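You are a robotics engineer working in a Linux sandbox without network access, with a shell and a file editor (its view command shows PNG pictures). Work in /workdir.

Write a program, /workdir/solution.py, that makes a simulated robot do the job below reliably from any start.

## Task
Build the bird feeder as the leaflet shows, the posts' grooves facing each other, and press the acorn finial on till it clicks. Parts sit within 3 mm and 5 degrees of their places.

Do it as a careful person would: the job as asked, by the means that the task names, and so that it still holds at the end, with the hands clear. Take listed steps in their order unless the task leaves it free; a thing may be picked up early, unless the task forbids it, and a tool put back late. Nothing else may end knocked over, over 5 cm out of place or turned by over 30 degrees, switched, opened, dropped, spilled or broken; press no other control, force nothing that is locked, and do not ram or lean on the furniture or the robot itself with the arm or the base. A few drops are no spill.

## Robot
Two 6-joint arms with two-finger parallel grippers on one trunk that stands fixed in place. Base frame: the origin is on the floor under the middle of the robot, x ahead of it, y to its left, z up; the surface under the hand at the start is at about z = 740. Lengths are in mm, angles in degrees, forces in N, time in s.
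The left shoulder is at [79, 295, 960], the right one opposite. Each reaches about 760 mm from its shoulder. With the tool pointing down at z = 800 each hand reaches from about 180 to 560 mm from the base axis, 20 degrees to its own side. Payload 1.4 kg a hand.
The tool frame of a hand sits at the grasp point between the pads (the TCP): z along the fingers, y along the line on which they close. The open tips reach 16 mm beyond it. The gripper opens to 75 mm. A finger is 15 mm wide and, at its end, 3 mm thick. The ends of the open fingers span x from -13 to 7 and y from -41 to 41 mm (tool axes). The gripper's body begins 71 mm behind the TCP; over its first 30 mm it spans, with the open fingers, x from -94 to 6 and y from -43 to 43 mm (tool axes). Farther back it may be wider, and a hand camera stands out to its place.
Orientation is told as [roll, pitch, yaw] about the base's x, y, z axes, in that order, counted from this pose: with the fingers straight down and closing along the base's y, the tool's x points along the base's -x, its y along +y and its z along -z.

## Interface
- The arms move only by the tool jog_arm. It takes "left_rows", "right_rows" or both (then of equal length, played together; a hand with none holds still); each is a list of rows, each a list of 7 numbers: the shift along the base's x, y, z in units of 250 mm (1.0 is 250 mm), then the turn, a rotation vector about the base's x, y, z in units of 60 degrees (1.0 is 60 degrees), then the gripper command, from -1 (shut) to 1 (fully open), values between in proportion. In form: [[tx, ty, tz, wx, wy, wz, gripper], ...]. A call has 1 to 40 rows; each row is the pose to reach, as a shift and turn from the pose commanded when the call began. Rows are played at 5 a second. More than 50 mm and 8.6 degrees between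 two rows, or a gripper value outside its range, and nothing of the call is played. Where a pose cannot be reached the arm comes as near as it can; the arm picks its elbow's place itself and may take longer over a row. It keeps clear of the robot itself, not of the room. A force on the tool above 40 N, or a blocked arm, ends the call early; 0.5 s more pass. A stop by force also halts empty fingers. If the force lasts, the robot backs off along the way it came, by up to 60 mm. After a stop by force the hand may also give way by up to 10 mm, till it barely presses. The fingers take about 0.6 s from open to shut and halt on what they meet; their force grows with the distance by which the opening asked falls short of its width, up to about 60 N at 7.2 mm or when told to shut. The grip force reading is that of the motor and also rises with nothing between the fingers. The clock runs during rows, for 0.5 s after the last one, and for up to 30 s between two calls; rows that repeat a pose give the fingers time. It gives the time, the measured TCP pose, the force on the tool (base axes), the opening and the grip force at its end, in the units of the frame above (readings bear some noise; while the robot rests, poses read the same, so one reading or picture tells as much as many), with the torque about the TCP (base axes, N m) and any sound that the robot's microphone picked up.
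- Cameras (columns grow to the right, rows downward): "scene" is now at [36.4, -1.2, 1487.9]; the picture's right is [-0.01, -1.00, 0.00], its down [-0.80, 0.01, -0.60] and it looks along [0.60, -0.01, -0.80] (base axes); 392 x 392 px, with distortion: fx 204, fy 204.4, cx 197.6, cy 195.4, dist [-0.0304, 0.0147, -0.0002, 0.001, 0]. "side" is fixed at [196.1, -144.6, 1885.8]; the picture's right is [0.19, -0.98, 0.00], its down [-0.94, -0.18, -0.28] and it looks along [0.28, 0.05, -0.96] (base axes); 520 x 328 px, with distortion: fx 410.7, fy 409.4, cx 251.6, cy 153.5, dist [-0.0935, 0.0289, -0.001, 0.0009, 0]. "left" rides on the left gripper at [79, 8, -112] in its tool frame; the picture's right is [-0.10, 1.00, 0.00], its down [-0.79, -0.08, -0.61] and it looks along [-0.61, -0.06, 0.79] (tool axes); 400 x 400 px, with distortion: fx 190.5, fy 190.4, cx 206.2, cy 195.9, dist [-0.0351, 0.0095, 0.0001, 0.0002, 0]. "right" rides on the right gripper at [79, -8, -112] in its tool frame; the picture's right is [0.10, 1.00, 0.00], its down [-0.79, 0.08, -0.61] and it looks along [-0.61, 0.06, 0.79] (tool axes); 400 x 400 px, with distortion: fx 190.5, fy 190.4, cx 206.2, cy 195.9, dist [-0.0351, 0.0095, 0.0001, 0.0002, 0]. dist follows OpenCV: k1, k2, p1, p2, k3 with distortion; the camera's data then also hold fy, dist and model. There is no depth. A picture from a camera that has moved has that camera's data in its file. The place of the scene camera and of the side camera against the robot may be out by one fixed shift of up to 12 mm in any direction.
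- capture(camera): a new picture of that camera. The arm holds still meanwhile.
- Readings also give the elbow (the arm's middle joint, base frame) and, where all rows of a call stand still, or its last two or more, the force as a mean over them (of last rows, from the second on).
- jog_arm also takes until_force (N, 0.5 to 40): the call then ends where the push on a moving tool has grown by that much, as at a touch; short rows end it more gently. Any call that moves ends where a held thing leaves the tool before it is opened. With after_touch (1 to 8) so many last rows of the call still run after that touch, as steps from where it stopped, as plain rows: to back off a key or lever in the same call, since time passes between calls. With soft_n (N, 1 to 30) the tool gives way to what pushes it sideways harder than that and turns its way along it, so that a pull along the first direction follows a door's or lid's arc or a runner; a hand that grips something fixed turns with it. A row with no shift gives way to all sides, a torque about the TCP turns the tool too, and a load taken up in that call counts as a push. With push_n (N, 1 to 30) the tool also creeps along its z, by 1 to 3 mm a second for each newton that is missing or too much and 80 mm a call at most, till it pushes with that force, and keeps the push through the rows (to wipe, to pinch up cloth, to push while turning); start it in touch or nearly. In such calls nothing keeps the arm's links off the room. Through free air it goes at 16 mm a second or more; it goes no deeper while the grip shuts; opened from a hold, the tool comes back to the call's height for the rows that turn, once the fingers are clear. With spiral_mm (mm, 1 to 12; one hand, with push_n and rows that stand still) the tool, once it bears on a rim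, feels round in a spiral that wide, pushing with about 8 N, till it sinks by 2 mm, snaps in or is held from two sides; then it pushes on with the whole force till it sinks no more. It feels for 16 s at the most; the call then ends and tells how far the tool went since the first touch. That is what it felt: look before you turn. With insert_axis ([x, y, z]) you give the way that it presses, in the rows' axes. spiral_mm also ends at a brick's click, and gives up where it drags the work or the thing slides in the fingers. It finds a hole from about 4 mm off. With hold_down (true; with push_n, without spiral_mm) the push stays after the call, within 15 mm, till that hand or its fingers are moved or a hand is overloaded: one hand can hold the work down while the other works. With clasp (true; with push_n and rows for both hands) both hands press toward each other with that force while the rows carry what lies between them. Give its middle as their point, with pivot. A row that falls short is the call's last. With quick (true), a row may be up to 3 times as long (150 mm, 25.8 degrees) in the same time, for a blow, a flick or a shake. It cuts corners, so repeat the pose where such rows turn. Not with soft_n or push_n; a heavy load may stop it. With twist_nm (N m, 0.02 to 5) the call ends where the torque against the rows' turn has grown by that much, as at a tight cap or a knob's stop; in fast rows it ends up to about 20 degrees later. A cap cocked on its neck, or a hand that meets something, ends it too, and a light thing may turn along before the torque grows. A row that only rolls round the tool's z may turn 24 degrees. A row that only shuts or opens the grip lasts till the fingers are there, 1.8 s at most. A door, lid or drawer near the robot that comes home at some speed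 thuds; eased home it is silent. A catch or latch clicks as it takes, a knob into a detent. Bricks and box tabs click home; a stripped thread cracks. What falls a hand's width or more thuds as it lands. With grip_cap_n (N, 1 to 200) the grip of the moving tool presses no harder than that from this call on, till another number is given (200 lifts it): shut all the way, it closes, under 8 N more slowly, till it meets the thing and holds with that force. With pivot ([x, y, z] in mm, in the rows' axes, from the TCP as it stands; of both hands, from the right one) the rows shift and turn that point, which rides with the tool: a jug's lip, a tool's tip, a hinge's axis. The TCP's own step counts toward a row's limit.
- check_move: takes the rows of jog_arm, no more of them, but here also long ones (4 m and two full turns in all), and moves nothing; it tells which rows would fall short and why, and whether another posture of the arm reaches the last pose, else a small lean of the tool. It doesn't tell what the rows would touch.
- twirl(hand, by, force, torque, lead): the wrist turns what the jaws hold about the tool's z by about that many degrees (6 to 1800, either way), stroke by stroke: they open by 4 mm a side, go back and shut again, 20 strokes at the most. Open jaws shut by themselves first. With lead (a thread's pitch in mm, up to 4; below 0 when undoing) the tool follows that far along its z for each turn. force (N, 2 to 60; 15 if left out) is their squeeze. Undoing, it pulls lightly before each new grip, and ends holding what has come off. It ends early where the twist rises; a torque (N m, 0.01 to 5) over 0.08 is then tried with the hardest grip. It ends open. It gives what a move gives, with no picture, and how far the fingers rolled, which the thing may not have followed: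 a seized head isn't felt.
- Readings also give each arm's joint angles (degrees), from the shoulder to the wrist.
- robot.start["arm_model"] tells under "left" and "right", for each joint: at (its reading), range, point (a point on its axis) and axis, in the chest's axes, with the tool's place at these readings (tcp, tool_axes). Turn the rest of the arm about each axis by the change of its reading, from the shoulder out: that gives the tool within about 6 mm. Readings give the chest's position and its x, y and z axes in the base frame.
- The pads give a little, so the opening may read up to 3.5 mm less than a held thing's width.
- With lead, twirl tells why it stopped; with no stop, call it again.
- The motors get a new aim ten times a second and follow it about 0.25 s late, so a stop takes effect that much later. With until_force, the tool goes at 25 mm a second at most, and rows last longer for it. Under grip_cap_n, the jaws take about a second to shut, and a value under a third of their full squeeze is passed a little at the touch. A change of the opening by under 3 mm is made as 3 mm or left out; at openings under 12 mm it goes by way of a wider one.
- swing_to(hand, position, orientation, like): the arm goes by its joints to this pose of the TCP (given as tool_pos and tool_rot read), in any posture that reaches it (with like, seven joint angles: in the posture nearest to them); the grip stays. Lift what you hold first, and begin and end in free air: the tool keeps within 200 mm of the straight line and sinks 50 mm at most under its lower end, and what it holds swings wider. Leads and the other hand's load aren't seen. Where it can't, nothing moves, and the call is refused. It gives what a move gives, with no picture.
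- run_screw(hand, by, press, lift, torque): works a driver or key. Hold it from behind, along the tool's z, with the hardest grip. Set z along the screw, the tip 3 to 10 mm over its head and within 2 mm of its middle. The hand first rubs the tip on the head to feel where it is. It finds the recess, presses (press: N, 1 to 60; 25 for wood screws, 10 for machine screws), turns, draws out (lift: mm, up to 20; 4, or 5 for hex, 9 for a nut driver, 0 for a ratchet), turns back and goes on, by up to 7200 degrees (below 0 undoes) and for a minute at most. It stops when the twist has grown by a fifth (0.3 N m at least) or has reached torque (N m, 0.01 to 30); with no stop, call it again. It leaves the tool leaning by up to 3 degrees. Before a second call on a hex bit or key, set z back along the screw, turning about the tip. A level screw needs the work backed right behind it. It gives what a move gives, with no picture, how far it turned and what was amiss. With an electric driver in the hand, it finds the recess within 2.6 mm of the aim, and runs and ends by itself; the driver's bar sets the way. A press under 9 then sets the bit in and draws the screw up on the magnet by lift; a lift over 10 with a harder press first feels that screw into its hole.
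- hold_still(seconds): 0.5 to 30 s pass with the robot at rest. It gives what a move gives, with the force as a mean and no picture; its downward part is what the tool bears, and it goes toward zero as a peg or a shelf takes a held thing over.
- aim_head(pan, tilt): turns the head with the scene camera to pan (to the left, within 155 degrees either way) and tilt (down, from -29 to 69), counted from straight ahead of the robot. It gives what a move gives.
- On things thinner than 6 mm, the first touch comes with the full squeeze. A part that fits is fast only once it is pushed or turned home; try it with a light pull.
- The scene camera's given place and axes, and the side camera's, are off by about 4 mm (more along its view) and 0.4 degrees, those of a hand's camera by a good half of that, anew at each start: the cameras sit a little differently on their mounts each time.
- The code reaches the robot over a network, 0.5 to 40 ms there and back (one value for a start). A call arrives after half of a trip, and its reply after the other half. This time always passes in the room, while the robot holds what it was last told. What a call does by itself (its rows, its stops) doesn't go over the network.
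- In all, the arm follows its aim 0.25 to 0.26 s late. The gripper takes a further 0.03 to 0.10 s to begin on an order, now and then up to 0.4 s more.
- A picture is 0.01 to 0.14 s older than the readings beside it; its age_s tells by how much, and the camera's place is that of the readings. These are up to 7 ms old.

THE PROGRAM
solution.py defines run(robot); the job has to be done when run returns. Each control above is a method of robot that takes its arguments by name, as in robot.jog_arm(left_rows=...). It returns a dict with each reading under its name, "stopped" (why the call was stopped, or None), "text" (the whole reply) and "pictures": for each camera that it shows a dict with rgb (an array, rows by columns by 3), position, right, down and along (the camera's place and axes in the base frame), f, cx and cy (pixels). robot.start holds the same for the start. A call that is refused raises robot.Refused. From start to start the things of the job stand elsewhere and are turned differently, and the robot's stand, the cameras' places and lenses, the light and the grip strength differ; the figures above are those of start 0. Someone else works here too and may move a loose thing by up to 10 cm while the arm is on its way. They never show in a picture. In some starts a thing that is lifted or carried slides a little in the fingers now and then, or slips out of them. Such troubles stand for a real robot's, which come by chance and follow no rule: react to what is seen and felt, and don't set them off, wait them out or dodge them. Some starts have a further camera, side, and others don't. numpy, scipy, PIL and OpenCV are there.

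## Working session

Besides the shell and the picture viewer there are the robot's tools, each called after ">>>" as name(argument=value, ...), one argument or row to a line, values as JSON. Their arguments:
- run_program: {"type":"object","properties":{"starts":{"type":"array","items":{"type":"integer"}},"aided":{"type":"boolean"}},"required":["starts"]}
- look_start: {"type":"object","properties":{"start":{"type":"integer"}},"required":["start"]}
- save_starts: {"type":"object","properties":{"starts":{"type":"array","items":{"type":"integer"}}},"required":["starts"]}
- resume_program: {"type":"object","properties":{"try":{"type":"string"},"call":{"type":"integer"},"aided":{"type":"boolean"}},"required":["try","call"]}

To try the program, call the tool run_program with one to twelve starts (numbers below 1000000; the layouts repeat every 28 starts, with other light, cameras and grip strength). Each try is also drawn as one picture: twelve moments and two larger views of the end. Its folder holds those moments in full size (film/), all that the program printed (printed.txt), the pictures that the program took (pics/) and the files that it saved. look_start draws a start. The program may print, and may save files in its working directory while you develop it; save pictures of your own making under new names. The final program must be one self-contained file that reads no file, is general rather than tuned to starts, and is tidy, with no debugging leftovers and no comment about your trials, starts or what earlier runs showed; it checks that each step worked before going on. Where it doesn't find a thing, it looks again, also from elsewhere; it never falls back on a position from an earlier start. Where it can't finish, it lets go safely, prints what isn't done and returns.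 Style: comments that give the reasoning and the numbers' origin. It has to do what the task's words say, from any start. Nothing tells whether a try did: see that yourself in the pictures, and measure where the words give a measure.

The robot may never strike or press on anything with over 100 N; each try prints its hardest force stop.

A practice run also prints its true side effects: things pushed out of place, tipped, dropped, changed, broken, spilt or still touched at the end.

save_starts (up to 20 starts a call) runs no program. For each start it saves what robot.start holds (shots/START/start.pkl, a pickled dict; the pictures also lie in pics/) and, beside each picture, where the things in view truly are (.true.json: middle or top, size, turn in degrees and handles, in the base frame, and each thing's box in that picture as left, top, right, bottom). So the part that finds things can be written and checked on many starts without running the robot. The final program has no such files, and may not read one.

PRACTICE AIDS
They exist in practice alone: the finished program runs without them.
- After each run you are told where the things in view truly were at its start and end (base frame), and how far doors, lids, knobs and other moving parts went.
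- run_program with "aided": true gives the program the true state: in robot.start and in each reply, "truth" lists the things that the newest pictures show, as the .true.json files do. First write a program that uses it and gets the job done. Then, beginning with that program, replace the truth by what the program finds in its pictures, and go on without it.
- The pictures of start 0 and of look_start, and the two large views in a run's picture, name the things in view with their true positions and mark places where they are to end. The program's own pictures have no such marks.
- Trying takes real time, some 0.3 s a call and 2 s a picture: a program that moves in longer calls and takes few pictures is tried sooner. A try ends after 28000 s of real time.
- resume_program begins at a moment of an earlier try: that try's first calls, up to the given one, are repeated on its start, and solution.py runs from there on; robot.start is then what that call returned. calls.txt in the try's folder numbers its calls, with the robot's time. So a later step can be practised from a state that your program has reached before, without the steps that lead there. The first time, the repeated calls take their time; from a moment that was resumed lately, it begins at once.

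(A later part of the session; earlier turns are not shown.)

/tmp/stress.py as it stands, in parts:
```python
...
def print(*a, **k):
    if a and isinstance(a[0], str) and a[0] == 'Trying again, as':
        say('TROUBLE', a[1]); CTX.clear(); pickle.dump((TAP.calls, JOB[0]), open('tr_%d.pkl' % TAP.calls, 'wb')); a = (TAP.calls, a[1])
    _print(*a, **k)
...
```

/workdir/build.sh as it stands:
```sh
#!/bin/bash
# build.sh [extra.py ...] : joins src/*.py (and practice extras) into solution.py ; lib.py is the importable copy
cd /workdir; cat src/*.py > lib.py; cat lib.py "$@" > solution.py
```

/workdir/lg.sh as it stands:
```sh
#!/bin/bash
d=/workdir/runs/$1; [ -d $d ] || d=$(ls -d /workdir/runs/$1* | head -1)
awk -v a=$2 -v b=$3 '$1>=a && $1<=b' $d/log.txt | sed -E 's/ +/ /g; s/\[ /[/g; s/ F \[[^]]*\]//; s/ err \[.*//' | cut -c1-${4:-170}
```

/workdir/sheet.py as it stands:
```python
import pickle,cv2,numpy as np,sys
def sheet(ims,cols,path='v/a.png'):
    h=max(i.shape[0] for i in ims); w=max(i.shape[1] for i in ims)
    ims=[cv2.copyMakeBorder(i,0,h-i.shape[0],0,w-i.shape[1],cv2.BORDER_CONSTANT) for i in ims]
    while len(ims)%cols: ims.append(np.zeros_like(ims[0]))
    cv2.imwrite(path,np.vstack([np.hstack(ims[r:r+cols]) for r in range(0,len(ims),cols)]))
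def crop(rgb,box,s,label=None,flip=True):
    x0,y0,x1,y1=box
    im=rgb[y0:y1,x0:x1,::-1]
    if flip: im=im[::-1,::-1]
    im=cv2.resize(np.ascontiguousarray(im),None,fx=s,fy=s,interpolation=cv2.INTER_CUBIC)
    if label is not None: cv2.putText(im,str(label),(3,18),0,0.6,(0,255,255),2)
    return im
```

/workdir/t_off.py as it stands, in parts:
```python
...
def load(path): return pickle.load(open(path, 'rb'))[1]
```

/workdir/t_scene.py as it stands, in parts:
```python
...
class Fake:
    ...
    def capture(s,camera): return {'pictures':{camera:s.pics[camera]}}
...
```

>>> run_program(
  starts=[209,210,206],
)

```text
start 209: the program ran to its end; ended at 666 s after 314 calls; force stops 0; side effects: none; picture: runs/058_start209/film.png
truly, at the start (base frame, mm): feeder base middle [420.0, 55.0, 758.0], turned -94.0 degrees; seed cone middle [431.0, -114.0, 758.0], turned 23.0 degrees; grooved post middle [502.0, 382.0, 813.0], turned -96.0 degrees; grooved post middle [495.0, 322.0, 813.0], turned -96.0 degrees; grooved post middle [489.0, 263.0, 813.0], turned -96.0 degrees; grooved post middle [483.0, 203.0, 813.0], turned -96.0 degrees; port wall middle [363.0, 380.0, 797.0], turned 2.0 degrees; window pane middle [366.0, 260.0, 797.0], turned 2.0 degrees; port wall middle [365.0, 320.0, 797.0], turned 2.0 degrees; window pane middle [368.0, 200.0, 797.0], turned 2.0 degrees; top frame middle [291.0, -259.0, 746.0], turned 157.0 degrees; feeder roof middle [605.0, -315.0, 787.0], turned 96.0 degrees; round cupola roof middle [216.0, -61.0, 749.0], turned 63.0 degrees; acorn finial middle [236.0, 138.0, 752.0], turned -99.0 degrees; panel rack middle [366.0, 290.0, 754.0], turned -88.0 degrees; post rack middle [492.0, 292.0,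 753.0], turned -96.0 degrees
truly, at the end (base frame, mm): feeder base middle [420.0, 55.0, 758.0], turned -94.0 degrees; seed cone middle [419.0, 55.0, 782.0], turned 41.0 degrees; grooved post middle [374.0, 109.0, 811.0], turned -94.0 degrees; grooved post middle [367.0, 9.0, 811.0], turned -4.0 degrees; grooved post middle [474.0, 102.0, 811.0], turned 176.0 degrees; grooved post middle [467.0, 2.0, 811.0], turned 86.0 degrees; port wall middle [470.0, 52.0, 813.0], turned -95.0 degrees; window pane middle [425.0, 105.0, 813.0], turned -4.0 degrees; port wall middle [370.0, 60.0, 813.0], turned -95.0 degrees; window pane middle [417.0, 6.0, 813.0], turned -4.0 degrees; top frame middle [420.0, 56.0, 870.0], turned 85.0 degrees; feeder roof middle [421.0, 56.0, 915.0], turned 175.0 degrees; round cupola roof middle [420.0, 57.0, 943.0], turned -162.0 degrees; acorn finial middle [421.0, 56.0, 970.0], turned 145.0 degrees; panel rack middle [366.0, 290.0, 754.0], turned -88.0 degrees; post rack middle [492.0, 292.0, 753.0], turned -96.0 degrees
The feeder is built, and the acorn has clicked.
calls 314 pics 86 sim 666 real 763 cpu 51

start 210: the program ran to its end; ended at 805 s after 396 calls; force stops 0; side effects: none; picture: runs/058_start210/film.png
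truly, at the start (base frame, mm): feeder base middle [492.0, -34.0, 758.0], turned 76.0 degrees; seed cone middle [657.0, -33.0, 758.0], turned 69.0 degrees; grooved post middle [537.0, 362.0, 813.0], turned -90.0 degrees; grooved post middle [538.0, 302.0, 813.0], turned -90.0 degrees; grooved post middle [538.0, 242.0, 813.0], turned -90.0 degrees; grooved post middle [538.0, 182.0, 813.0], turned -90.0 degrees; port wall middle [401.0, 303.0, 797.0], turned -2.0 degrees; window pane middle [398.0, 183.0, 797.0], turned -2.0 degrees; port wall middle [399.0, 243.0, 797.0], turned -2.0 degrees; window pane middle [396.0, 123.0, 797.0], turned -2.0 degrees; top frame middle [429.0, -253.0, 746.0], turned -87.0 degrees; feeder roof middle [571.0, -462.0, 787.0], turned 64.0 degrees; round cupola roof middle [321.0, -76.0, 749.0], turned 26.0 degrees; acorn finial middle [582.0, -202.0, 752.0], turned -58.0 degrees; panel rack middle [398.0, 213.0, 754.0], turned -92.0 degrees
truly, at the end (base frame, mm): feeder base middle [497.0, -33.0, 758.0], turned 117.0 degrees; seed cone middle [498.0, -33.0, 782.0], turned 105.0 degrees; grooved post middle [430.0, -12.0, 811.0], turned -62.0 degrees; grooved post middle [519.0, 34.0, 811.0], turned -153.0 degrees; grooved post middle [476.0, -101.0, 811.0], turned 26.0 degrees; grooved post middle [565.0, -55.0, 811.0], turned 117.0 degrees; port wall middle [520.0, -78.0, 813.0], turned 27.0 degrees; window pane middle [454.0, -56.0, 813.0], turned -63.0 degrees; port wall middle [473.0, 11.0, 813.0], turned 27.0 degrees; window pane middle [542.0, -11.0, 813.0], turned -63.0 degrees; top frame middle [497.0, -34.0, 870.0], turned -62.0 degrees; feeder roof middle [496.0, -34.0, 915.0], turned 117.0 degrees; round cupola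 roof middle [496.0, -35.0, 943.0], turned -48.0 degrees; acorn finial middle [496.0, -34.0, 970.0], turned -157.0 degrees; panel rack middle [398.0, 213.0, 754.0], turned -92.0 degrees
The feeder is built, and the acorn has clicked.
calls 396 pics 105 sim 805 real 878 cpu 63

start 206: the program ran to its end; ended at 680 s after 342 calls; force stops 0; side effects: none; picture: runs/058_start206/film.png
truly, at the start (base frame, mm): feeder base middle [318.0, 13.0, 758.0], turned -9.0 degrees; seed cone middle [512.0, -6.0, 758.0], turned -140.0 degrees; grooved post middle [559.0, 373.0, 813.0], turned -115.0 degrees; grooved post middle [533.0, 318.0, 813.0], turned -115.0 degrees; grooved post middle [508.0, 264.0, 813.0], turned -115.0 degrees; grooved post middle [482.0, 210.0, 813.0], turned -115.0 degrees; port wall middle [254.0, 350.0, 797.0], turned 17.0 degrees; window pane middle [290.0, 236.0, 797.0], turned 17.0 degrees; port wall middle [272.0, 293.0, 797.0], turned 17.0 degrees; window pane middle [308.0, 178.0, 797.0], turned 17.0 degrees; top frame middle [309.0, -399.0, 746.0], turned 4.0 degrees; feeder roof middle [537.0, -385.0, 787.0], turned 40.0 degrees; round cupola roof middle [581.0, -114.0, 749.0], turned -35.0 degrees; acorn finial middle [422.0, -134.0, 752.0], turned -150.0 degrees; panel rack middle [281.0, 264.0, 754.0], turned -73.0 degrees; post rack middle [520.0, 291.0, 753.0], turned -115.0 degrees
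truly, at the end (base frame, mm): feeder base middle [318.0, 13.0, 758.0], turned -9.0 degrees; seed cone middle [317.0, 13.0, 782.0], turned -132.0 degrees; grooved post middle [276.0, 71.0, 811.0], turned -99.0 degrees; grooved post middle [260.0, -28.0, 811.0], turned -9.0 degrees; grooved post middle [376.0, 55.0, 811.0], turned 171.0 degrees; grooved post middle [359.0, -44.0, 811.0], turned 80.0 degrees; port wall middle [367.0, 6.0, 813.0], turned -99.0 degrees; window pane middle [327.0, 63.0, 813.0], turned -9.0 degrees; port wall middle [268.0, 22.0, 813.0], turned -100.0 degrees; window pane middle [310.0, -36.0, 813.0], turned -9.0 degrees; top frame middle [318.0, 13.0, 870.0], turned 170.0 degrees; feeder roof middle [318.0, 14.0, 915.0], turned 170.0 degrees; round cupola roof middle [318.0, 14.0, 943.0], turned -15.0 degrees; acorn finial middle [318.0, 14.0, 970.0], turned -129.0 degrees; panel rack middle [281.0, 264.0, 754.0], turned -73.0 degrees; post rack middle [520.0, 291.0, 753.0], turned -115.0 degrees
130 the left hand met something
The feeder is built, and the acorn has clicked.
calls 342 pics 85 sim 680 real 795 cpu 49
```

```bash
cd /workdir; ./build.sh; cmp solution.py /tmp/clean_057.py && echo "clean restored"; n=$(grep -n "CHECKPOINT 11" runs/058_start209/log.txt | cut -d: -f1); tail -n +$n runs/058_start209/log.txt | cut -c1-190
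```

```text
clean restored
 242  506.1 CHECKPOINT 11
 242  506.1 PICK cupola right tilt 10 [211.3 -60.  749.2]
 243  517.2  travel r [221.6 -62.2 804.9] q [ 42.9  23.6 121.1  37.8  10.6 -61.6] err [-0.1  0.1  0.4 -0.5 -0.1 -0.1]
 244  517.2   pic 67 base:251/0.96/2 roof:228/0.76/11 
 244  517.2   confirm cupola True 277/0.71/0.59/5  
 245  519.0   line r miss [ 0.8 -0.2 -0.3]  
 246  519.0   pic 68 base:211/0.92/0 
 246  519.0   confirm cupola True 319/0.87/0.54/1  
 247  520.5   line r miss [-1.5 -0.8 -1. ]  
 248  521.6   line r miss [-1.3 -0.7 -1.1]  
 249  523.1   grip 0 gap 53.9 
 250  524.9   line r miss [ 0.1 -0.  -1. ]  
 250  524.9 SEAT cupola [ 300. -180.  740.]
 251  533.5  travel r [ 299.  -177.   783.2] q [ 40.1  24.4 126.6  32.2  -6.3  58.7] err [ 0.2 -0.1  0.   0.  -0.2  0. ]
 252  533.5   pic 69 base:180/0.88/0 rel [-1.8  0.1 24.4] [-0.1  0.  -0.5] F [-0.5 -0.9 -0.6] gap 53.9
 252  533.5   confirm cupola True 307/0.92/0.52/2 rel [-2.5  0.3 24.2] [ 0.1 -0.  -0.5] F [-0.5 -0.9 -0.6] gap 53.9 doubt [2.4, 1.8, 0.7, 0.4, 0.4, 0.6]
 253  535.9   stroke False corner [ 0.5 -0.7  0.2] rel [ 0.5 -0.7  0.2] [-0. -0.  0.] F [0.5 0.4 3.7] gap 53.9
 253  535.9  LOWER cupola True
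 254  537.4   grip 74.0 gap 73.8 rel [0. 0. 0.] [0. 0. 0.] F [-0.6 -0.5 -0.1] gap 73.8
 255  539.1   line r miss [ 0.6 -0.9  0.9] rel [0. 0. 0.] [0. 0. 0.] F [ 0.8 -0.8  0.1] gap 73.8 
 256  539.1   pic 70 base:224/0.92/2 post:181/0.97/0 rel [0. 0. 0.] [0. 0. 0.] F [ 0.8 -0.8  0.1] gap 73.8
 256  539.1   confirm cupola True 269/0.93/0.58/0 rel [-0.5 -0.3  0. ] [ 0.   0.  -0.6] F [ 0.8 -0.8  0.1] gap 73.8 doubt [1.9, 1.5, 0.0, 0.0, 0.0, 1.2]
 256  539.1 SEATED rel [-0.5 -0.3  0. ] [ 0.   0.  -0.6] F [ 0.8 -0.8  0.1] gap 73.8
 256  539.1 PICK cupola left tilt 30 [ 300.6 -180.3  749. ]
 257  546.5  travel r [ 207.6 -503.  1010.8] q [-54.9   6.4  90.8  82.8  -0.2  -0. ] err [ 0.4  0.4 -0.2 -0.2  0.2 -0.4]
 259  557.0  travel l [ 286.5 -148.6  844.6] q [-62.4  40.   82.9  26.8  -8.5 -15.8] err [-0.1 -0.1 -0.1 -0.4  0.1 -0. ]
 260  557.0   pic 71  
 260  557.0   confirm cupola True 244/0.97/0.75/25  
 261  558.8  travel l [ 284.7 -157.3  799.1] q [-65.   44.1  87.2  16.    2.4   3.1] err [ 0.2  0.2 -0.2  0.1 -0.3 -0.2]
 262  558.8   pic 72  
 262  558.8   confirm cupola True 258/0.91/0.78/8  
 263  560.4   line l miss [ 1.4 -0.7 -1.4]  
 264  560.4   pic 73  
 264  560.4   confirm cupola True 284/0.94/0.75/1  
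 265  561.7   line l miss [ 2.  -1.6 -0.4]  
 266  562.9   line l miss [ 1.9 -1.  -0.3]  
 267  564.0   line l miss [-0.2  0.9 -0.4]  
 268  565.5   grip 0 gap 54.6 
 269  567.2   line l miss [ 0.5 -0.8  3.4]  
 269  567.2 SEAT cupola [416.7  57.9 934.3]
 270  575.3  travel l [ 413.9   59.5 1005.1] q [-33.8  16.5  81.7  49.8  -5.2  -9.7] err [ 0.1 -0.  -0.4  0.2 -0.2 -0. ]
 271  575.3   confirm base True 1621/0.77/0.97/4  
 271  575.3   pic 74 base:267/0.88/5 roof:1359/0.75/9 rel [-0.7  2.2 51.3] [-0.3 -0.1 -0.3] F [ 0.6 -1.6  0.1] gap 54.6
 271  575.3   confirm cupola True 272/0.85/0.77/4 rel [-1.2  2.2 52.4] [-0.1  0.3 -0.3] F [ 0.6 -1.6  0.1] gap 54.6 doubt [0.3, 0.3, 0.2, 0.2, 0.2, 0.6]
 272  576.9   line l miss [ 0.5  0.2 -0.4] rel [ 0.3  0.5 42.4] [ 0.  -0.1  0. ] F [-0.6 -1.6  0.3] gap 54.6 
 273  576.9   confirm base True 1742/0.79/0.98/1  
 273  576.9   pic 75 base:370/0.77/2 roof:1376/0.76/2 rel [-0.1  0.7 42.7] [ 0.  -0.1  0. ] F [-0.6 -1.6  0.3] gap 54.6
 273  576.9   confirm cupola True 272/0.84/0.77/0 rel [-0.1  0.6 42.7] [ 0.1 -0.1  0.1] F [-0.6 -1.6  0.3] gap 54.6 doubt [0.2, 0.2, 0.2, 0.2, 0.2, 0.5]
 274  580.0   stroke True corner [ 0.4 -0.2 -7.5] rel [ 0.4 -0.2 20.5] [ 0.   0.1 -0. ] F [ 0.4 -0.9  0.3] gap 54.6
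 274  580.0  ENTER cupola True [0. 0.]
 275  581.9   stroke True corner [  0.6  -0.3 -28.9] rel [ 0.6 -0.3 -0.9] [0.2 0.3 0.2] F [-1.4  1.7  1.8] gap 54.6
 275  581.9  LOWER cupola True
 276  583.5   grip 74.0 gap 73.8 rel [0. 0. 0.] [0. 0. 0.] F [-0.3 -0.6  0.8] gap 73.8
 277  585.2   line l miss [ 0.4 -0.6  2.8] rel [0. 0. 0.] [0. 0. 0.] F [ 0.3 -0.5  0.1] gap 73.8 
 278  585.2   confirm base True 2067/0.76/0.91/2  
 278  585.2   pic 76 base:573/0.73/4 roof:1185/0.69/3 rel [0. 0. 0.] [0. 0. 0.] F [ 0.3 -0.5  0.1] gap 73.8
 278  585.2   confirm cupola True 242/0.93/0.73/2 rel [ 0.2 -0.1 -0.3] [0.2 0.  0. ] F [ 0.3 -0.5  0.1] gap 73.8 doubt [0.2, 0.2, 0.2, 0.2, 0.2, 0.0]
 278  585.2   misfit 0.15 
 278  585.2 SEATED rel [ 0.2 -0.1 -0.3] [0.2 0.  0. ] F [ 0.3 -0.5  0.1] gap 73.8
 278  585.2 CHECKPOINT 12
 278  585.2 PICK acorn left tilt 73 [230.4 139.6 751.6]
 279  592.8  travel l [231.5 159.6 804.2] q [-18.3   1.8 152.9  21.1 -13.8 101.3] err [-0.1  0.4 -0.3 -0.1 -0.3 -0.5]
 280  592.8   pic 77 panel:299/0.97/3 post :319/0.94/1 base:842/0.89/5 post:179/0.95/0 
 280  592.8   confirm acorn True 141/0.98/0.99/0  
 281  594.5   line l miss [ 0.9 -0.2 -0.1]  
 282  594.5   pic 78 panel:349/0.98/2 post :378/0.99/1 base:745/0.93/2 
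 282  594.5   confirm acorn True 160/0.98/0.99/0  
 283  595.9   line l miss [ 1.5 -1.2 -0.8]  
 284  597.4   grip 0 gap 21.7 
 285  599.2   line l miss [ 1.1 -0.2 -0. ]  
 285  599.2 SEAT acorn [416.4  58.6 952.4]
 287  609.9  travel l [ 409.3   64.2 1012.6] q [-34.9 -10.6 135.9 -20.4   0.6  -0. ] err [-0.   0.1 -0.1  0.1 -0.   0. ]
 288  609.9   confirm base True 861/0.65/0.83/4  
 288  609.9   pic 79 base:861/0.65/4 roof:526/0.63/1 cupol:318/0.75/1 rel [ 0.2  0.3 33. ] [-0.3 -0.6 -1.7] F [ 0.4 -0.3  2.5] gap 21.7
 288  609.9   confirm acorn True 137/0.97/0.49/2 rel [ 0.5  0.6 32.5] [ 0.2 -0.2 -1.7] F [ 0.4 -0.3  2.5] gap 21.7 doubt [0.6, 0.5, 0.1, 0.4, 0.4, 0.6]
 288  609.9  SECOND LOOK
 289  617.1  travel r [ 322.8  -84.  1032.7] q [ 24.4 -31.3 144.5  -7.4  35.   10.3] err [-0.4  0.   0.3 -0.4  0.5  0.3]
 290  617.1   confirm base True 595/0.91/0.92/3  
 290  617.1   pic 80 base:595/0.91/3 roof:443/0.93/0 rel [ 1.6 -1.4 32. ] [ 0.1 -0.3  0.4] F [0.9 0.7 0.6] gap 21.7
 290  617.1   confirm acorn True 47/1.00/0.57/4 rel [ 1.4 -1.4 31.7] [-0.  -0.3  0.3] F [0.9 0.7 0.6] gap 21.7 doubt [0.6, 0.9, 0.1, 0.3, 0.4, 0.6]
 291  618.6   line l miss [0.6 0.1 1. ] rel [ 0.6  0.5 23. ] [ 0.1 -0.2 -0. ] F [0.6 0.3 0.4] gap 21.7 
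 292  618.6   confirm base True 815/0.77/0.88/1  
 292  618.6   pic 81 base:815/0.77/1 roof:488/0.79/0 cupol:307/0.76/0 rel [-0.5  2.9 22.9] [ 0.1 -0.3 -2.1] F [0.6 0.3 0.4] gap 21.7
 292  618.6   confirm acorn True 138/0.95/0.51/0 rel [-0.4  2.9 22.8] [ 0.2 -0.3 -2.1] F [0.6 0.3 0.4] gap 21.7 doubt [0.4, 0.3, 0.1, 0.3, 0.3, 0.6]
 293  621.7   stroke True corner [-0.4  0.9 -8.4] rel [-0.4  0.9  1.6] [0.1 0.  0.1] F [0.6 0.1 1.6] gap 21.7
 293  621.7  ENTER acorn True [0. 0.]
 294  623.2   stroke True corner [-0.2  0.5 -9.3] rel [-0.2  0.5  0.7] [-0.   0.5 -0.1] F [-1.1 -0.6  1.7] gap 21.7
 294  623.2  LOWER acorn True
 295  624.7   grip 42.0 gap 41.5 rel [0. 0. 0.] [0. 0. 0.] F [0.5 0.5 0.9] gap 41.5
 296  626.4   line l miss [ 0.9 -0.5  0.7] rel [0. 0. 0.] [0. 0. 0.] F [ 1.5 -0.2 -0.3] gap 41.5 
 297  626.4   confirm base True 1199/0.79/0.92/4  
 297  626.4   pic 82 roof:837/0.82/12 cupol:206/0.75/1 rel [0. 0. 0.] [0. 0. 0.] F [ 1.5 -0.2 -0.3] gap 41.5
 297  626.4   confirm acorn True 132/0.95/0.76/9 rel [ 0.  -0.3  1.3] [0.3 1.  0. ] F [ 1.5 -0.2 -0.3] gap 41.5 doubt [0.3, 0.2, 0.1, 0.4, 0.4, 0.0]
 297  626.4   misfit 0.46 
 297  626.4 SEATED rel [ 0.  -0.3  1.3] [0.3 1.  0. ] F [ 1.5 -0.2 -0.3] gap 41.5
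 297  626.4 PRESS
 298  633.8  travel r [ 212.1 -501.7 1009.8] q [-54.3   6.9  90.5  82.8   0.1  -0.7] err [-0.3 -0.1 -0.  -0.2 -0.1  0.2]
 299  638.9  travel l [ 398.1   72.6 1021.6] q [-34.5  16.5  76.9  58.6   0.2   1. ] err [ 0.  -0.6  1.1 -0.7 -0.1 -0.3]
 300  638.9   confirm base True 1885/0.83/0.92/2  
 300  638.9   pic 83 base:460/0.83/1 roof:1026/0.86/5 post :156/0.92/5 cupol:213/0.70/5 
 300  638.9   confirm acorn True 118/0.95/1.00/8  
 301  641.0   line l miss [ 0.1 -0.1 -0.5]  
 302  641.0   confirm base True 1848/0.82/0.91/0  
 302  641.0   pic 84 base:294/0.56/3 roof:1122/0.79/7 cupol:237/0.70/6 
 302  641.0   confirm acorn True 136/0.97/0.99/9  
 303  642.8   line l miss [-0.1  0.6 -1.5]  
 304  644.3   grip 0 gap 21.7 
 309  655.1    !! None ['heard: snap']
 311  658.6   grip 42.0 gap 41.9 
 312  660.3   line l miss [-0.  -0.1  1.2]  
 313  660.3   confirm base True 1919/0.82/0.92/2  
 313  660.3   pic 85 base:478/0.85/2 roof:1040/0.81/3 post :161/0.94/0 cupol:215/0.76/0 
 313  660.3   confirm acorn True 121/0.94/0.99/0  
 313  660.3   misfit 0.30 
 313  660.3 PRESSED True
 313  660.3 CHECKPOINT 13
 314  666.1  travel l [ 204.8  505.5 1010.2] q [54.6  7.  90.4 82.6  0.1  0.2] err [-0.  -0.2  0.1  0.  -0.1  0.2]
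```

```bash
cd /workdir; ./lg.sh 058_start206 120 136 220; grep -n -E "PICK|SEAT |LOWER|misfit|DRAG" runs/058_start210/log.txt | cut -c1-110 | head -60
```

```text
 120 231.6 line l miss [-0.7 0.5 -0.2] rel [-2.4 -2.4 22.8] [-6.9 6.6 -0. ] gap 23.2 
 121 232.9 stroke False corner [-2.7 -3.2 -0.9] rel [-2.6 -3.1 16.8] [-7.2 6.9 -0.1] gap 23.2
 122 236.6 stroke True corner [1.4 0.2 -12.3] rel [1.4 0.2 3.7] [-0.6 -0. 0. ] gap 23.2
 122 236.6 ENTER post True [0. 0.]
 123 238.2 stroke True corner [1.5 0.8 -15.4] rel [1.5 0.8 0.6] [0.3 -0.4 0.1] gap 23.2
 123 238.2 LOWER post True
 124 239.7 grip 42.0 gap 42.1 rel [0. 0. 0.] [0. 0. 0.] gap 42.1
 125 241.4 line l miss [-0.4 0.8 1.2] rel [0. 0. 0.] [0. 0. 0.] gap 42.1 
 126 241.4 confirm base True 2389/0.90/0.90/4 
 126 241.4 pic 35 base:989/0.92/4 panel:476/0.99/1 post :374/0.99/1 roof:316/0.74/1 post:472/0.95/0 pane:269/0.89/1 post:171/0.96/0 post:226/0.89/0 pane:159/0.86/0 rel [0. 0. 0.] [0. 0. 0.] gap 42.1
 126 241.4 confirm post True 274/0.81/0.92/1 rel [-0. 0. 0.] [-0.3 -0.1 -0.2] gap 42.1 doubt [0.3, 0.2, 0.1, 0.1, 0.2, 0.5]
 126 241.4 misfit 0.12 
 126 241.4 SEATED rel [-0. 0. 0.] [-0.3 -0.1 -0.2] gap 42.1
 126 241.4 CHECKPOINT 05
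 126 241.4 PICK wall left tilt 10 [248.4 351.6 796.9]
 127 246.4 !! None ["left hand out of reach, approached as far as the arm can: row 16 (row 16: the arm would meet the robot's body; short by 3.0 mm and 0.0 degrees)"]
 128 247.5 travel l [240. 349.5 882.9] q [15.5 -18.3 140.6 44.1 0.4 2.5]
 129 247.5 confirm panel rack True 1823/0.88/0.90/17 
 129 247.5 pic 36 panel:641/1.00/16 post :156/1.00/1 base:187/0.94/1 wall:286/0.93/2 pane:321/0.71/0 pane:310/0.71/0 
 129 247.5 confirm wall True 269/0.94/0.97/2 
 130 248.5 !! None ["left hand out of reach, approached as far as the arm can: row 1 (row 1: the arm would meet the robot's body; short by 5.0 mm and 0.0 degrees)"]
 130 248.5 line l miss [3.5 1.7 -25. ] STOPPED
 130 248.5 TROUBLE the left hand met something
 130 248.5 PICK wall left tilt 5 [248.4 351.6 796.9]
 131 249.7 travel l [245.3 351. 881.3] q [15.2 -11.5 136.2 46.3 1.1 2.7]
 132 249.7 confirm panel rack True 1812/0.89/0.90/3 
 132 249.7 pic 37 panel:632/1.00/2 post :151/0.98/1 base:182/0.87/0 wall:287/0.91/1 pane:329/0.79/0 pane:289/0.80/0 
 132 249.7 confirm wall True 269/0.84/0.96/1 
 133 251.4 line l miss [-0.1 -0.3 1.5] 
 134 251.4 confirm panel rack True 1850/0.90/0.89/3 
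 134 251.4 pic 38 panel:625/1.00/3 wall:324/0.92/0 pane:382/0.75/0 pane:212/0.76/0 
 134 251.4 confirm wall True 296/0.95/0.98/1 
 135 253.0 line l miss [-0.2 -0.3 1.6] 
 136 254.5 grip 0 gap 3.1 
23:  12   29.7 PICK cone right tilt 40 [660.7 -35.  758. ]
37:  22   49.3 SEAT cone [497.1 -36.3 764. ]
49:  28   61.2  LOWER cone True
55:  31   64.4   misfit 0.05 
58:  31   64.4 DRAG right  [497.3 -36.7 740. ] -14 -> [497.3 -36.7 740. ] 31
71:  41   83.2 DRAGGED [502.2 -35.3 740. ] 29
75:  43   85.5 PICK post left tilt 20 [541.7 180.6 813.3]
94:  55  110.5 SEAT post [434.5 -14.  748. ]
109:  63  124.2  LOWER post True
115:  66  127.4   misfit 0.05 
117:  66  127.4 PICK post right tilt 25 [434.4 -13.7 811.5]
134:  76  151.9 SEAT post [569.6 -54.9 748. ]
149:  84  168.1  LOWER post True
155:  87  171.4   misfit 0.13 
158:  87  171.4 PICK post left tilt 20 [539.8 240.9 813.6]
176:  98  193.4 SEAT post [434.7 -13.8 748. ]
192: 107  208.8  LOWER post True
198: 110  212.0   misfit 0.10 
200: 110  212.0 PICK post right tilt 5 [434.9 -13.9 811.5]
217: 121  240.4 SEAT post [ 481.8 -102.1  748. ]
232: 130  259.4  LOWER post True
238: 133  262.6   misfit 0.18 
241: 133  262.6 PICK post left tilt 20 [540.8 300.8 813.6]
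259: 145  288.8 SEAT post [523.9  32.8 748. ]
275: 154  305.6  LOWER post True
281: 157  308.9   misfit 0.48 
284: 157  308.9 PICK post left tilt 20 [540.1 360.9 813.7]
296: 164  320.3 SEAT post [435.6 -14.  748. ]
313: 174  338.7  LOWER post True
319: 177  341.9   misfit 0.15 
322: 177  341.9 PICK wall left tilt 35 [404.  300.3 797.1]
334: 184  356.3 SEAT wall [480.6   8.8 764. ]
361: 201  395.4  LOWER wall True
367: 204  398.6   misfit 0.46 
369: 204  398.6 PICK wall right tilt 30 [480.9   7.3 812.9]
382: 212  420.1 SEAT wall [527.1 -80.3 764. ]
404: 224  448.8  LOWER wall True
410: 227  452.0   misfit 0.46 
413: 227  452.0 PICK wall left tilt 35 [402.  240.2 797.2]
427: 236  468.9 SEAT wall [480.2   8.3 764. ]
450: 249  503.7  LOWER wall True
456: 252  506.9   misfit 0.44 
459: 252  506.9 PICK pane left tilt 40 [400.6 120.  797.1]
472: 260  526.3 SEAT pane [548.  -12.6 764. ]
494: 272  557.8  LOWER pane True
500: 275  561.0   misfit 0.44 
503: 275  561.0 PICK pane left tilt 30 [401.8 180.2 797.1]
521: 288  582.4 SEAT pane [459.2 -59.5 764. ]
544: 301  618.3  LOWER pane True
550: 304  621.5   misfit 0.59 
553: 304  621.5 PICK frame right tilt 20 [ 436.8 -256.5  745.8]
565: 313  639.2 SEAT frame [503.6 -36.3 864. ]
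577: 319  650.1  LOWER frame True
583: 322  653.3   misfit 0.07 
586: 322  653.3 PICK roof right tilt 25 [ 581.6 -464.5  787. ]
596: 329  665.8 SEAT roof [504.2 -36.3 868.2]
611: 338  682.7  LOWER roof True
617: 341  685.9   misfit 0.43 
620: 341  685.9 PICK cupola right tilt 30 [328.3 -81.2 749.3]
630: 348  698.4 SEAT cupola [503.8 -37.9 934.3]
```

```bash
cd /workdir; python3 - <<'E'
import cv2,glob,numpy as np,json
fs=sorted(glob.glob('runs/057_start210/pics/*.png'))[4:]
caps=[l.split() for l in open('runs/057_start210/calls.txt') if 'capture' in l]
for f,c in list(zip(fs,caps))[8:95]:
    j=json.load(open(f[:-3]+'json')); print(c[0], f.split('/')[-1][:-4], np.round(j['position']).astype(int).tolist(), end=' | ')
E
```

```text
26 035_right [370, -93, 853] | 28 037_right [367, -96, 841] | 33 043_right [340, -108, 850] | 35 046_right [348, -91, 913] | 37 048_right [355, -94, 885] | 43 055_right [431, -170, 909] | 45 058_right [470, -294, 893] | 48 063_left [366, 106, 924] | 50 065_left [410, 185, 964] | 52 068_left [417, 185, 940] | 58 075_left [381, 90, 962] | 60 077_left [380, 91, 951] | 67 086_left [372, 105, 963] | 70 091_right [462, -217, 869] | 72 093_right [497, -126, 954] | 74 095_right [490, -115, 926] | 79 101_right [458, -114, 953] | 82 105_right [457, -111, 950] | 99 125_right [458, -112, 956] | 101 127_right [457, -112, 945] | 115 143_right [456, -111, 957] | 117 145_right [458, -114, 944] | 131 161_right [457, -111, 959] | 133 163_right [460, -112, 947] | 149 181_right [458, -111, 958] | 151 183_right [458, -112, 944] | 165 198_right [456, -112, 955] | 168 202_right [456, -112, 946] | 182 217_right [458, -110, 957] | 184 219_right [459, -112, 947] | 198 234_right [456, -112, 951] | 200 237_right [458, -113, 947] | 214 252_right [458, -111, 956] | 216 254_right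 [458, -113, 946] | 223 261_right [439, -121, 952] | 226 265_left [384, 365, 1004] | 228 267_left [408, 247, 966] | 230 269_left [417, 246, 940] | 235 274_left [381, 91, 962] | 237 276_left [380, 92, 952] | 244 284_left [372, 106, 961] | 247 287_right [462, -216, 871] | 250 291_right [389, 49, 1014] | 252 293_right [387, 50, 988] | 258 299_right [507, -155, 1001] | 260 301_right [509, -158, 995] | 271 313_right [508, -153, 1008] | 275 318_left [386, 426, 1004] | 277 320_left [410, 307, 964] | 279 322_left [416, 306, 940] | 284 327_left [469, 136, 957] | 286 329_left [470, 137, 951] | 293 337_left [461, 149, 961] | 295 339_left [408, 370, 967] | 297 341_left [418, 368, 941] | 303 347_left [328, -62, 962] | 305 349_left [329, -64, 951] | 312 357_left [311, -72, 962] | 314 359_left [243, 313, 923] | 316 361_left [258, 310, 897] | 322 367_left [357, -47, 1027] | 324 370_right [518, -221, 893] | 326 372_left [356, -49, 1013] | 335 381_right [520, -220, 893] | 338 385_right [502, -174, 1010] | 340 387_right [339, -52, 952] | 342 389_right [352, -49, 928] | 347 394_right [406, -137, 1034] | 349 396_left [374, 172, 966] | 351 398_right [406, -137, 1026] | 361 409_left [374, 172, 966] | 364 412_left [239, 250, 919] | 366 414_left [257, 251, 898] | 373 422_left [356, -46, 1024] | 376 425_right [517, -220, 885] | 378 427_left [354, -48, 1015] | 387 436_right [517, -222, 884] | 390 440_left [232, 189, 909] | 392 442_left [252, 189, 886] | 398 448_left [485, 111, 1014] | 400 450_right [312, -85, 893] | 403 453_left [483, 112, 1001] | 412 463_right [311, -85, 892] | 415 466_left [246, 127, 936] | 417 468_left [259, 127, 911] | 422 473_left [397, 58, 1034] | 424 475_right [228, -236, 971] | 
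```

```bash
cd /workdir; cmp solution.py /tmp/clean_057.py && echo clean; python3 - <<'E'
import cv2,glob,numpy as np,json
from sheet import sheet
ims=[]
for n in ('093_right','095_right','101_right','105_right','125_right','127_right','143_right','145_right','237_right','252_right','254_right','261_right'):
    im=cv2.imread('runs/057_start210/pics/%s.png'%n)[60:260,110:310]; im=cv2.resize(im,(420,420),interpolation=cv2.INTER_CUBIC)
    im=np.ascontiguousarray(im[::-1,::-1])
    cv2.putText(im,n,(3,14),0,0.5,(0,255,0),1); ims.append(im)
sheet(ims,4)
E
sed -n 74,118p runs/057_start210/calls.txt | tr '\n' ';'
```

```text
clean
74 147.2 s capture;75 148.9 s jog_arm;76 150.4 s jog_arm;77 152.5 s jog_arm;78 157.9 s jog_arm;79 157.9 s capture;80 159.2 s jog_arm;81 160.3 s jog_arm;82 160.4 s capture;83 162.9 s jog_arm;84 164.2 s jog_arm;85 168.3 s jog_arm;86 170.4 s jog_arm;87 171.7 s jog_arm;88 175.8 s jog_arm;89 177.5 s jog_arm;90 179.2 s jog_arm;91 180.9 s jog_arm;92 182.6 s jog_arm;93 184.4 s jog_arm;94 186.1 s jog_arm;95 187.8 s jog_arm;96 189.5 s jog_arm;97 191.2 s jog_arm;98 192.3 s jog_arm;99 192.3 s capture;100 193.6 s jog_arm;101 193.6 s capture;102 196.1 s jog_arm;103 197.5 s jog_arm;104 201.6 s jog_arm;105 203.3 s jog_arm;106 205.0 s jog_arm;107 206.7 s jog_arm;108 208.4 s jog_arm;109 210.1 s jog_arm;110 211.8 s jog_arm;111 213.5 s jog_arm;112 215.2 s jog_arm;113 216.9 s jog_arm;114 218.1 s jog_arm;115 218.1 s capture;116 219.5 s jog_arm;117 219.5 s capture;118 222.0 s jog_arm;
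```

View /workdir/v/a.png

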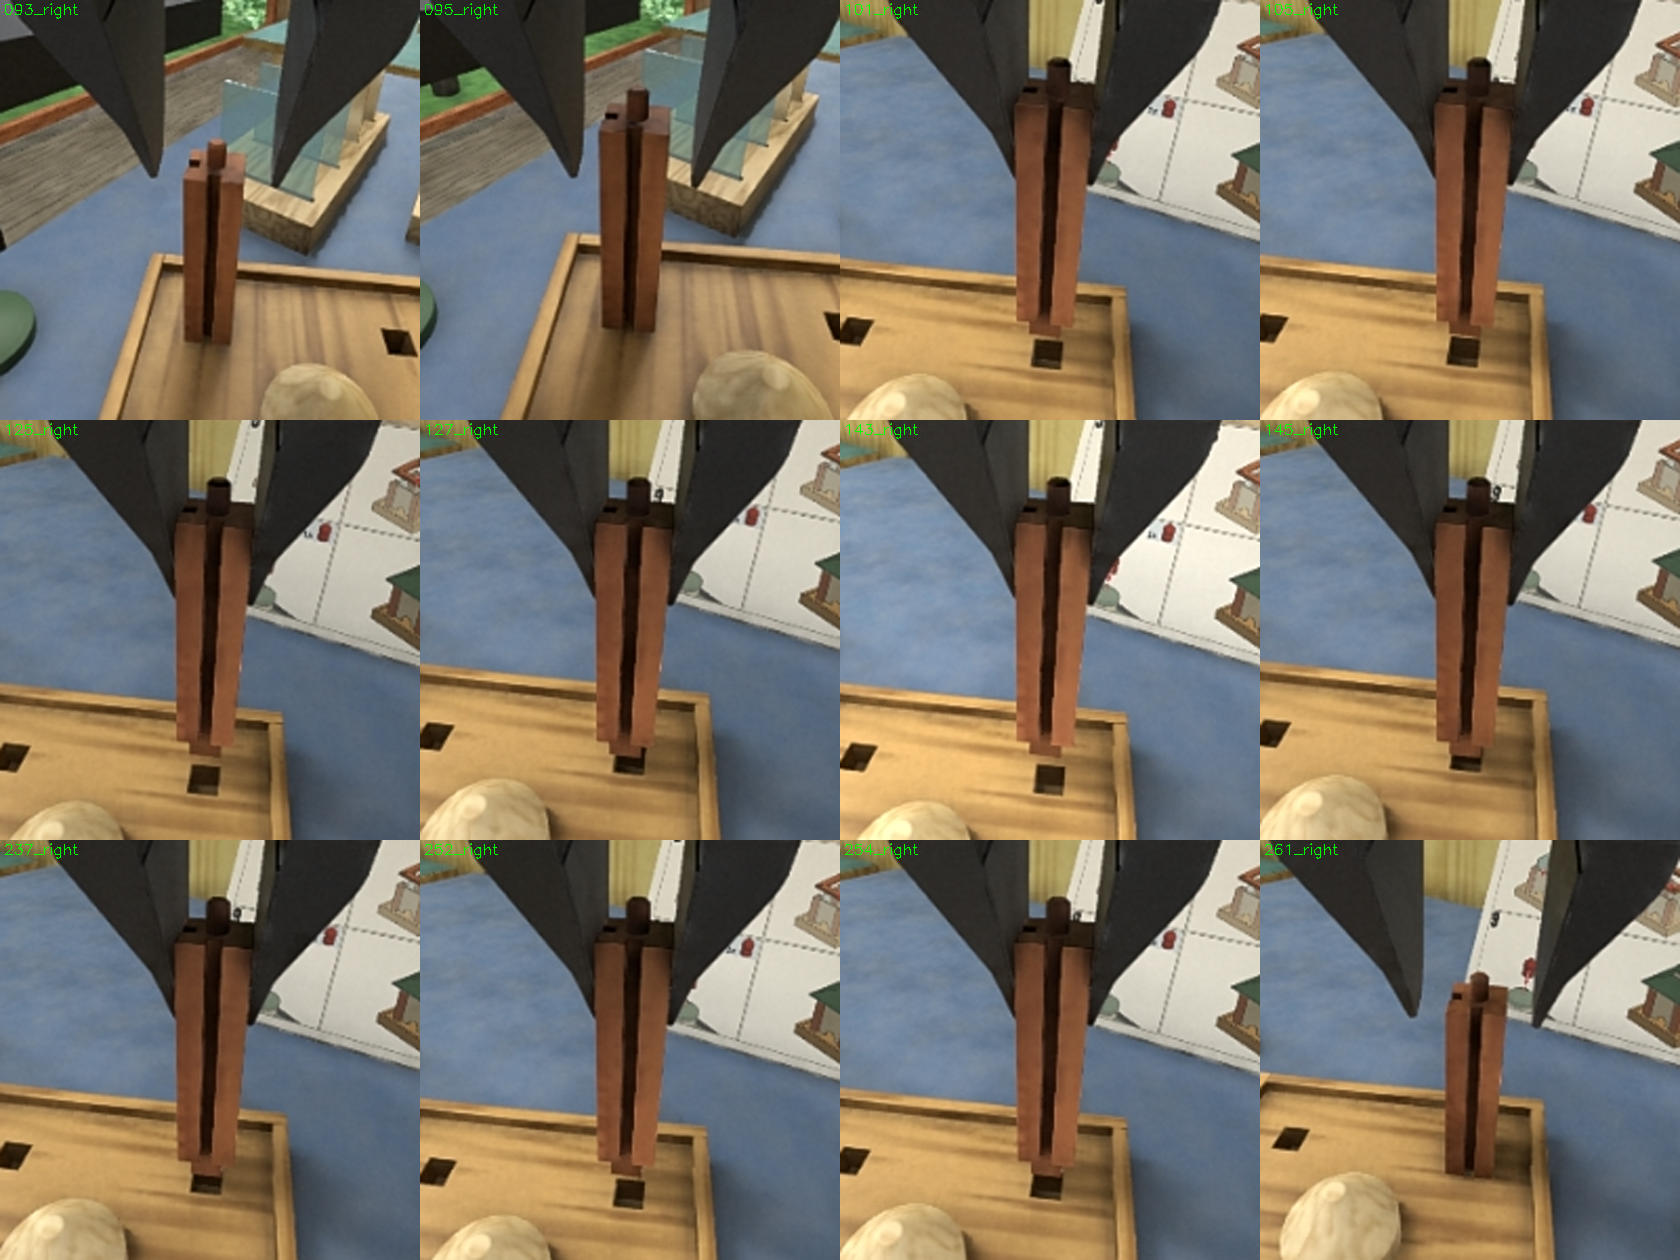

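```bash
cd /workdir; cat > solution.py <<'E'
def run(robot):
    print(robot.start["text"])
    for name in ("right", "left", "scene"):
        reply = robot.capture(camera=name)
        for thing in reply.get("truth", []):
            if any(word in str(thing.get("name", thing)) for word in ("post", "base", "acorn")):
                print(name, str(thing)[:260])
E
```

```text
(no output)
```

>>> resume_program(
  try="057_start210",
  call=95,
  aided=true,
)

```text
start 210: the program ran to its end; ended at 188 s after 3 calls; force stops 0; side effects: feeder post3 is still touched; picture: runs/059_start210/film.png
truly, at the start (base frame, mm): feeder base middle [492.0, -34.0, 758.0], turned 76.0 degrees; seed cone middle [657.0, -33.0, 758.0], turned 69.0 degrees; grooved post middle [537.0, 362.0, 813.0], turned -90.0 degrees; grooved post middle [538.0, 302.0, 813.0], turned -90.0 degrees; grooved post middle [538.0, 242.0, 813.0], turned -90.0 degrees; grooved post middle [538.0, 182.0, 813.0], turned -90.0 degrees; port wall middle [401.0, 303.0, 797.0], turned -2.0 degrees; window pane middle [398.0, 183.0, 797.0], turned -2.0 degrees; port wall middle [399.0, 243.0, 797.0], turned -2.0 degrees; window pane middle [396.0, 123.0, 797.0], turned -2.0 degrees; top frame middle [429.0, -253.0, 746.0], turned -87.0 degrees; feeder roof middle [571.0, -462.0, 787.0], turned 64.0 degrees; round cupola roof middle [321.0, -76.0, 749.0], turned 26.0 degrees; acorn finial middle [582.0, -202.0, 752.0], turned -58.0 degrees; panel rack middle [398.0, 213.0, 754.0], turned -92.0 degrees
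truly, at the end (base frame, mm): feeder base middle [498.0, -32.0, 758.0], turned 117.0 degrees; seed cone middle [498.0, -32.0, 782.0], turned 108.0 degrees; grooved post middle [537.0, 362.0, 813.0], turned -90.0 degrees; grooved post middle [537.0, 302.0, 813.0], turned -90.0 degrees; grooved post middle [538.0, 242.0, 813.0], turned -90.0 degrees; grooved post middle [564.0, -51.0, 828.0], turned 116.0 degrees; port wall middle [401.0, 303.0, 797.0], turned -2.0 degrees; window pane middle [398.0, 183.0, 797.0], turned -2.0 degrees; port wall middle [399.0, 243.0, 797.0], turned -2.0 degrees; window pane middle [396.0, 123.0, 797.0], turned -2.0 degrees; top frame middle [429.0, -253.0, 746.0], turned -87.0 degrees; feeder roof middle [571.0, -462.0, 787.0], turned 64.0 degrees; round cupola roof middle [321.0, -76.0, 749.0], turned 26.0 degrees; acorn finial middle [582.0, -202.0, 752.0], turned -58.0 degrees; leaflet middle [838.0, -142.0, 873.0], turned -83.0 degrees; panel rack middle [398.0, 213.0, 754.0], turned -92.0 degrees
: 'grooved post', 'centre': [537.0, 362.0, 813.0], 'size': [24.0, 24.0, 127.0], 'yaw': -90.0, 'tilt': 0, 'foot_top_z': [750.0, 877.0]}
right {'name': 'grooved post', 'centre': [537.0, 302.0, 813.0], 'size': [24.0, 24.0, 127.0], 'yaw': -90.0, 'tilt': 0, 'foot_top_z': [750.0, 877.0]}
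right {'name': 'grooved post', 'centre': [538.0, 242.0, 813.0], 'size': [24.0, 24.0, 127.0], 'yaw': -90.0, 'tilt': 0, 'foot_top_z': [750.0, 877.0]}
right {'name': 'grooved post', 'centre': [564.0, -51.0, 828.0], 'size': [24.0, 24.0, 127.0], 'yaw': 116.0, 'tilt': 1, 'foot_top_z': [764.0, 891.0]}
right {'name': 'acorn finial', 'centre': [582.0, -202.0, 752.0], 'size': [24.0, 24.0, 36.0], 'yaw': -58.0, 'tilt': 88, 'foot_top_z': [739.0, 764.0]}
left {'name': 'feeder base', 'centre': [498.0, -32.0, 758.0], 'size': [180.0, 180.0, 36.0], 'yaw': 117.0, 'tilt': 0, 'foot_top_z': [740.0, 776.0]}
left {'name': 'grooved post', 'centre': [537.0, 362.0, 813.0], 'size': [24.0, 24.0, 127.0], 'yaw': -90.0, 'tilt': 0, 'foot_top_z': [750.0, 877.0]}
left {'name': 'grooved post', 'centre': [537.0, 302.0, 813.0], 'size': [24.0, 24.0, 127.0], 'yaw': -90.0, 'tilt': 0, 'foot_top_z': [750.0, 877.0]}
left {'name': 'grooved post', 'centre': [538.0, 242.0, 813.0], 'size': [24.0, 24.0, 127.0], 'yaw': -90.0, 'tilt': 0, 'foot_top_z': [750.0, 877.0]}
left {'name': 'grooved post', 'centre': [564.0, -51.0, 828.0], 'size': [24.0, 24.0, 127.0], 'yaw': 116.0, 'tilt': 1, 'foot_top_z': [764.0, 891.0]}
left {'name': 'acorn finial', 'centre': [582.0, -202.0, 752.0], 'size': [24.0, 24.0, 36.0], 'yaw': -58.0, 'tilt': 88, 'foot_top_z': [739.0, 764.0]}
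scene {'name': 'feeder base', 'centre': [498.0, -32.0, 758.0], 'size': [180.0, 180.0, 36.0], 'yaw': 117.0, 'tilt': 0, 'foot_top_z': [740.0, 776.0]}
scene {'name': 'grooved post', 'centre': [537.0, 362.0, 813.0], 'size': [24.0, 24.0, 127.0], 'yaw': -90.0, 'tilt': 0, 'foot_top_z': [750.0, 877.0]}
scene {'name': 'grooved post', 'centre': [537.0, 302.0, 813.0], 'size': [24.0, 24.0, 127.0], 'yaw': -90.0, 'tilt': 0, 'foot_top_z': [750.0, 877.0]}
scene {'name': 'grooved post', 'centre': [538.0, 242.0, 813.0], 'size': [24.0, 24.0, 127.0], 'yaw': -90.0, 'tilt': 0, 'foot_top_z': [750.0, 877.0]}
scene {'name': 'grooved post', 'centre': [564.0, -51.0, 828.0], 'size': [24.0, 24.0, 127.0], 'yaw': 116.0, 'tilt': 1, 'foot_top_z': [764.0, 891.0]}
scene {'name': 'acorn finial', 'centre': [582.0, -202.0, 752.0], 'size': [24.0, 24.0, 36.0], 'yaw': -58.0, 'tilt': 88, 'foot_top_z': [739.0, 764.0]}
```

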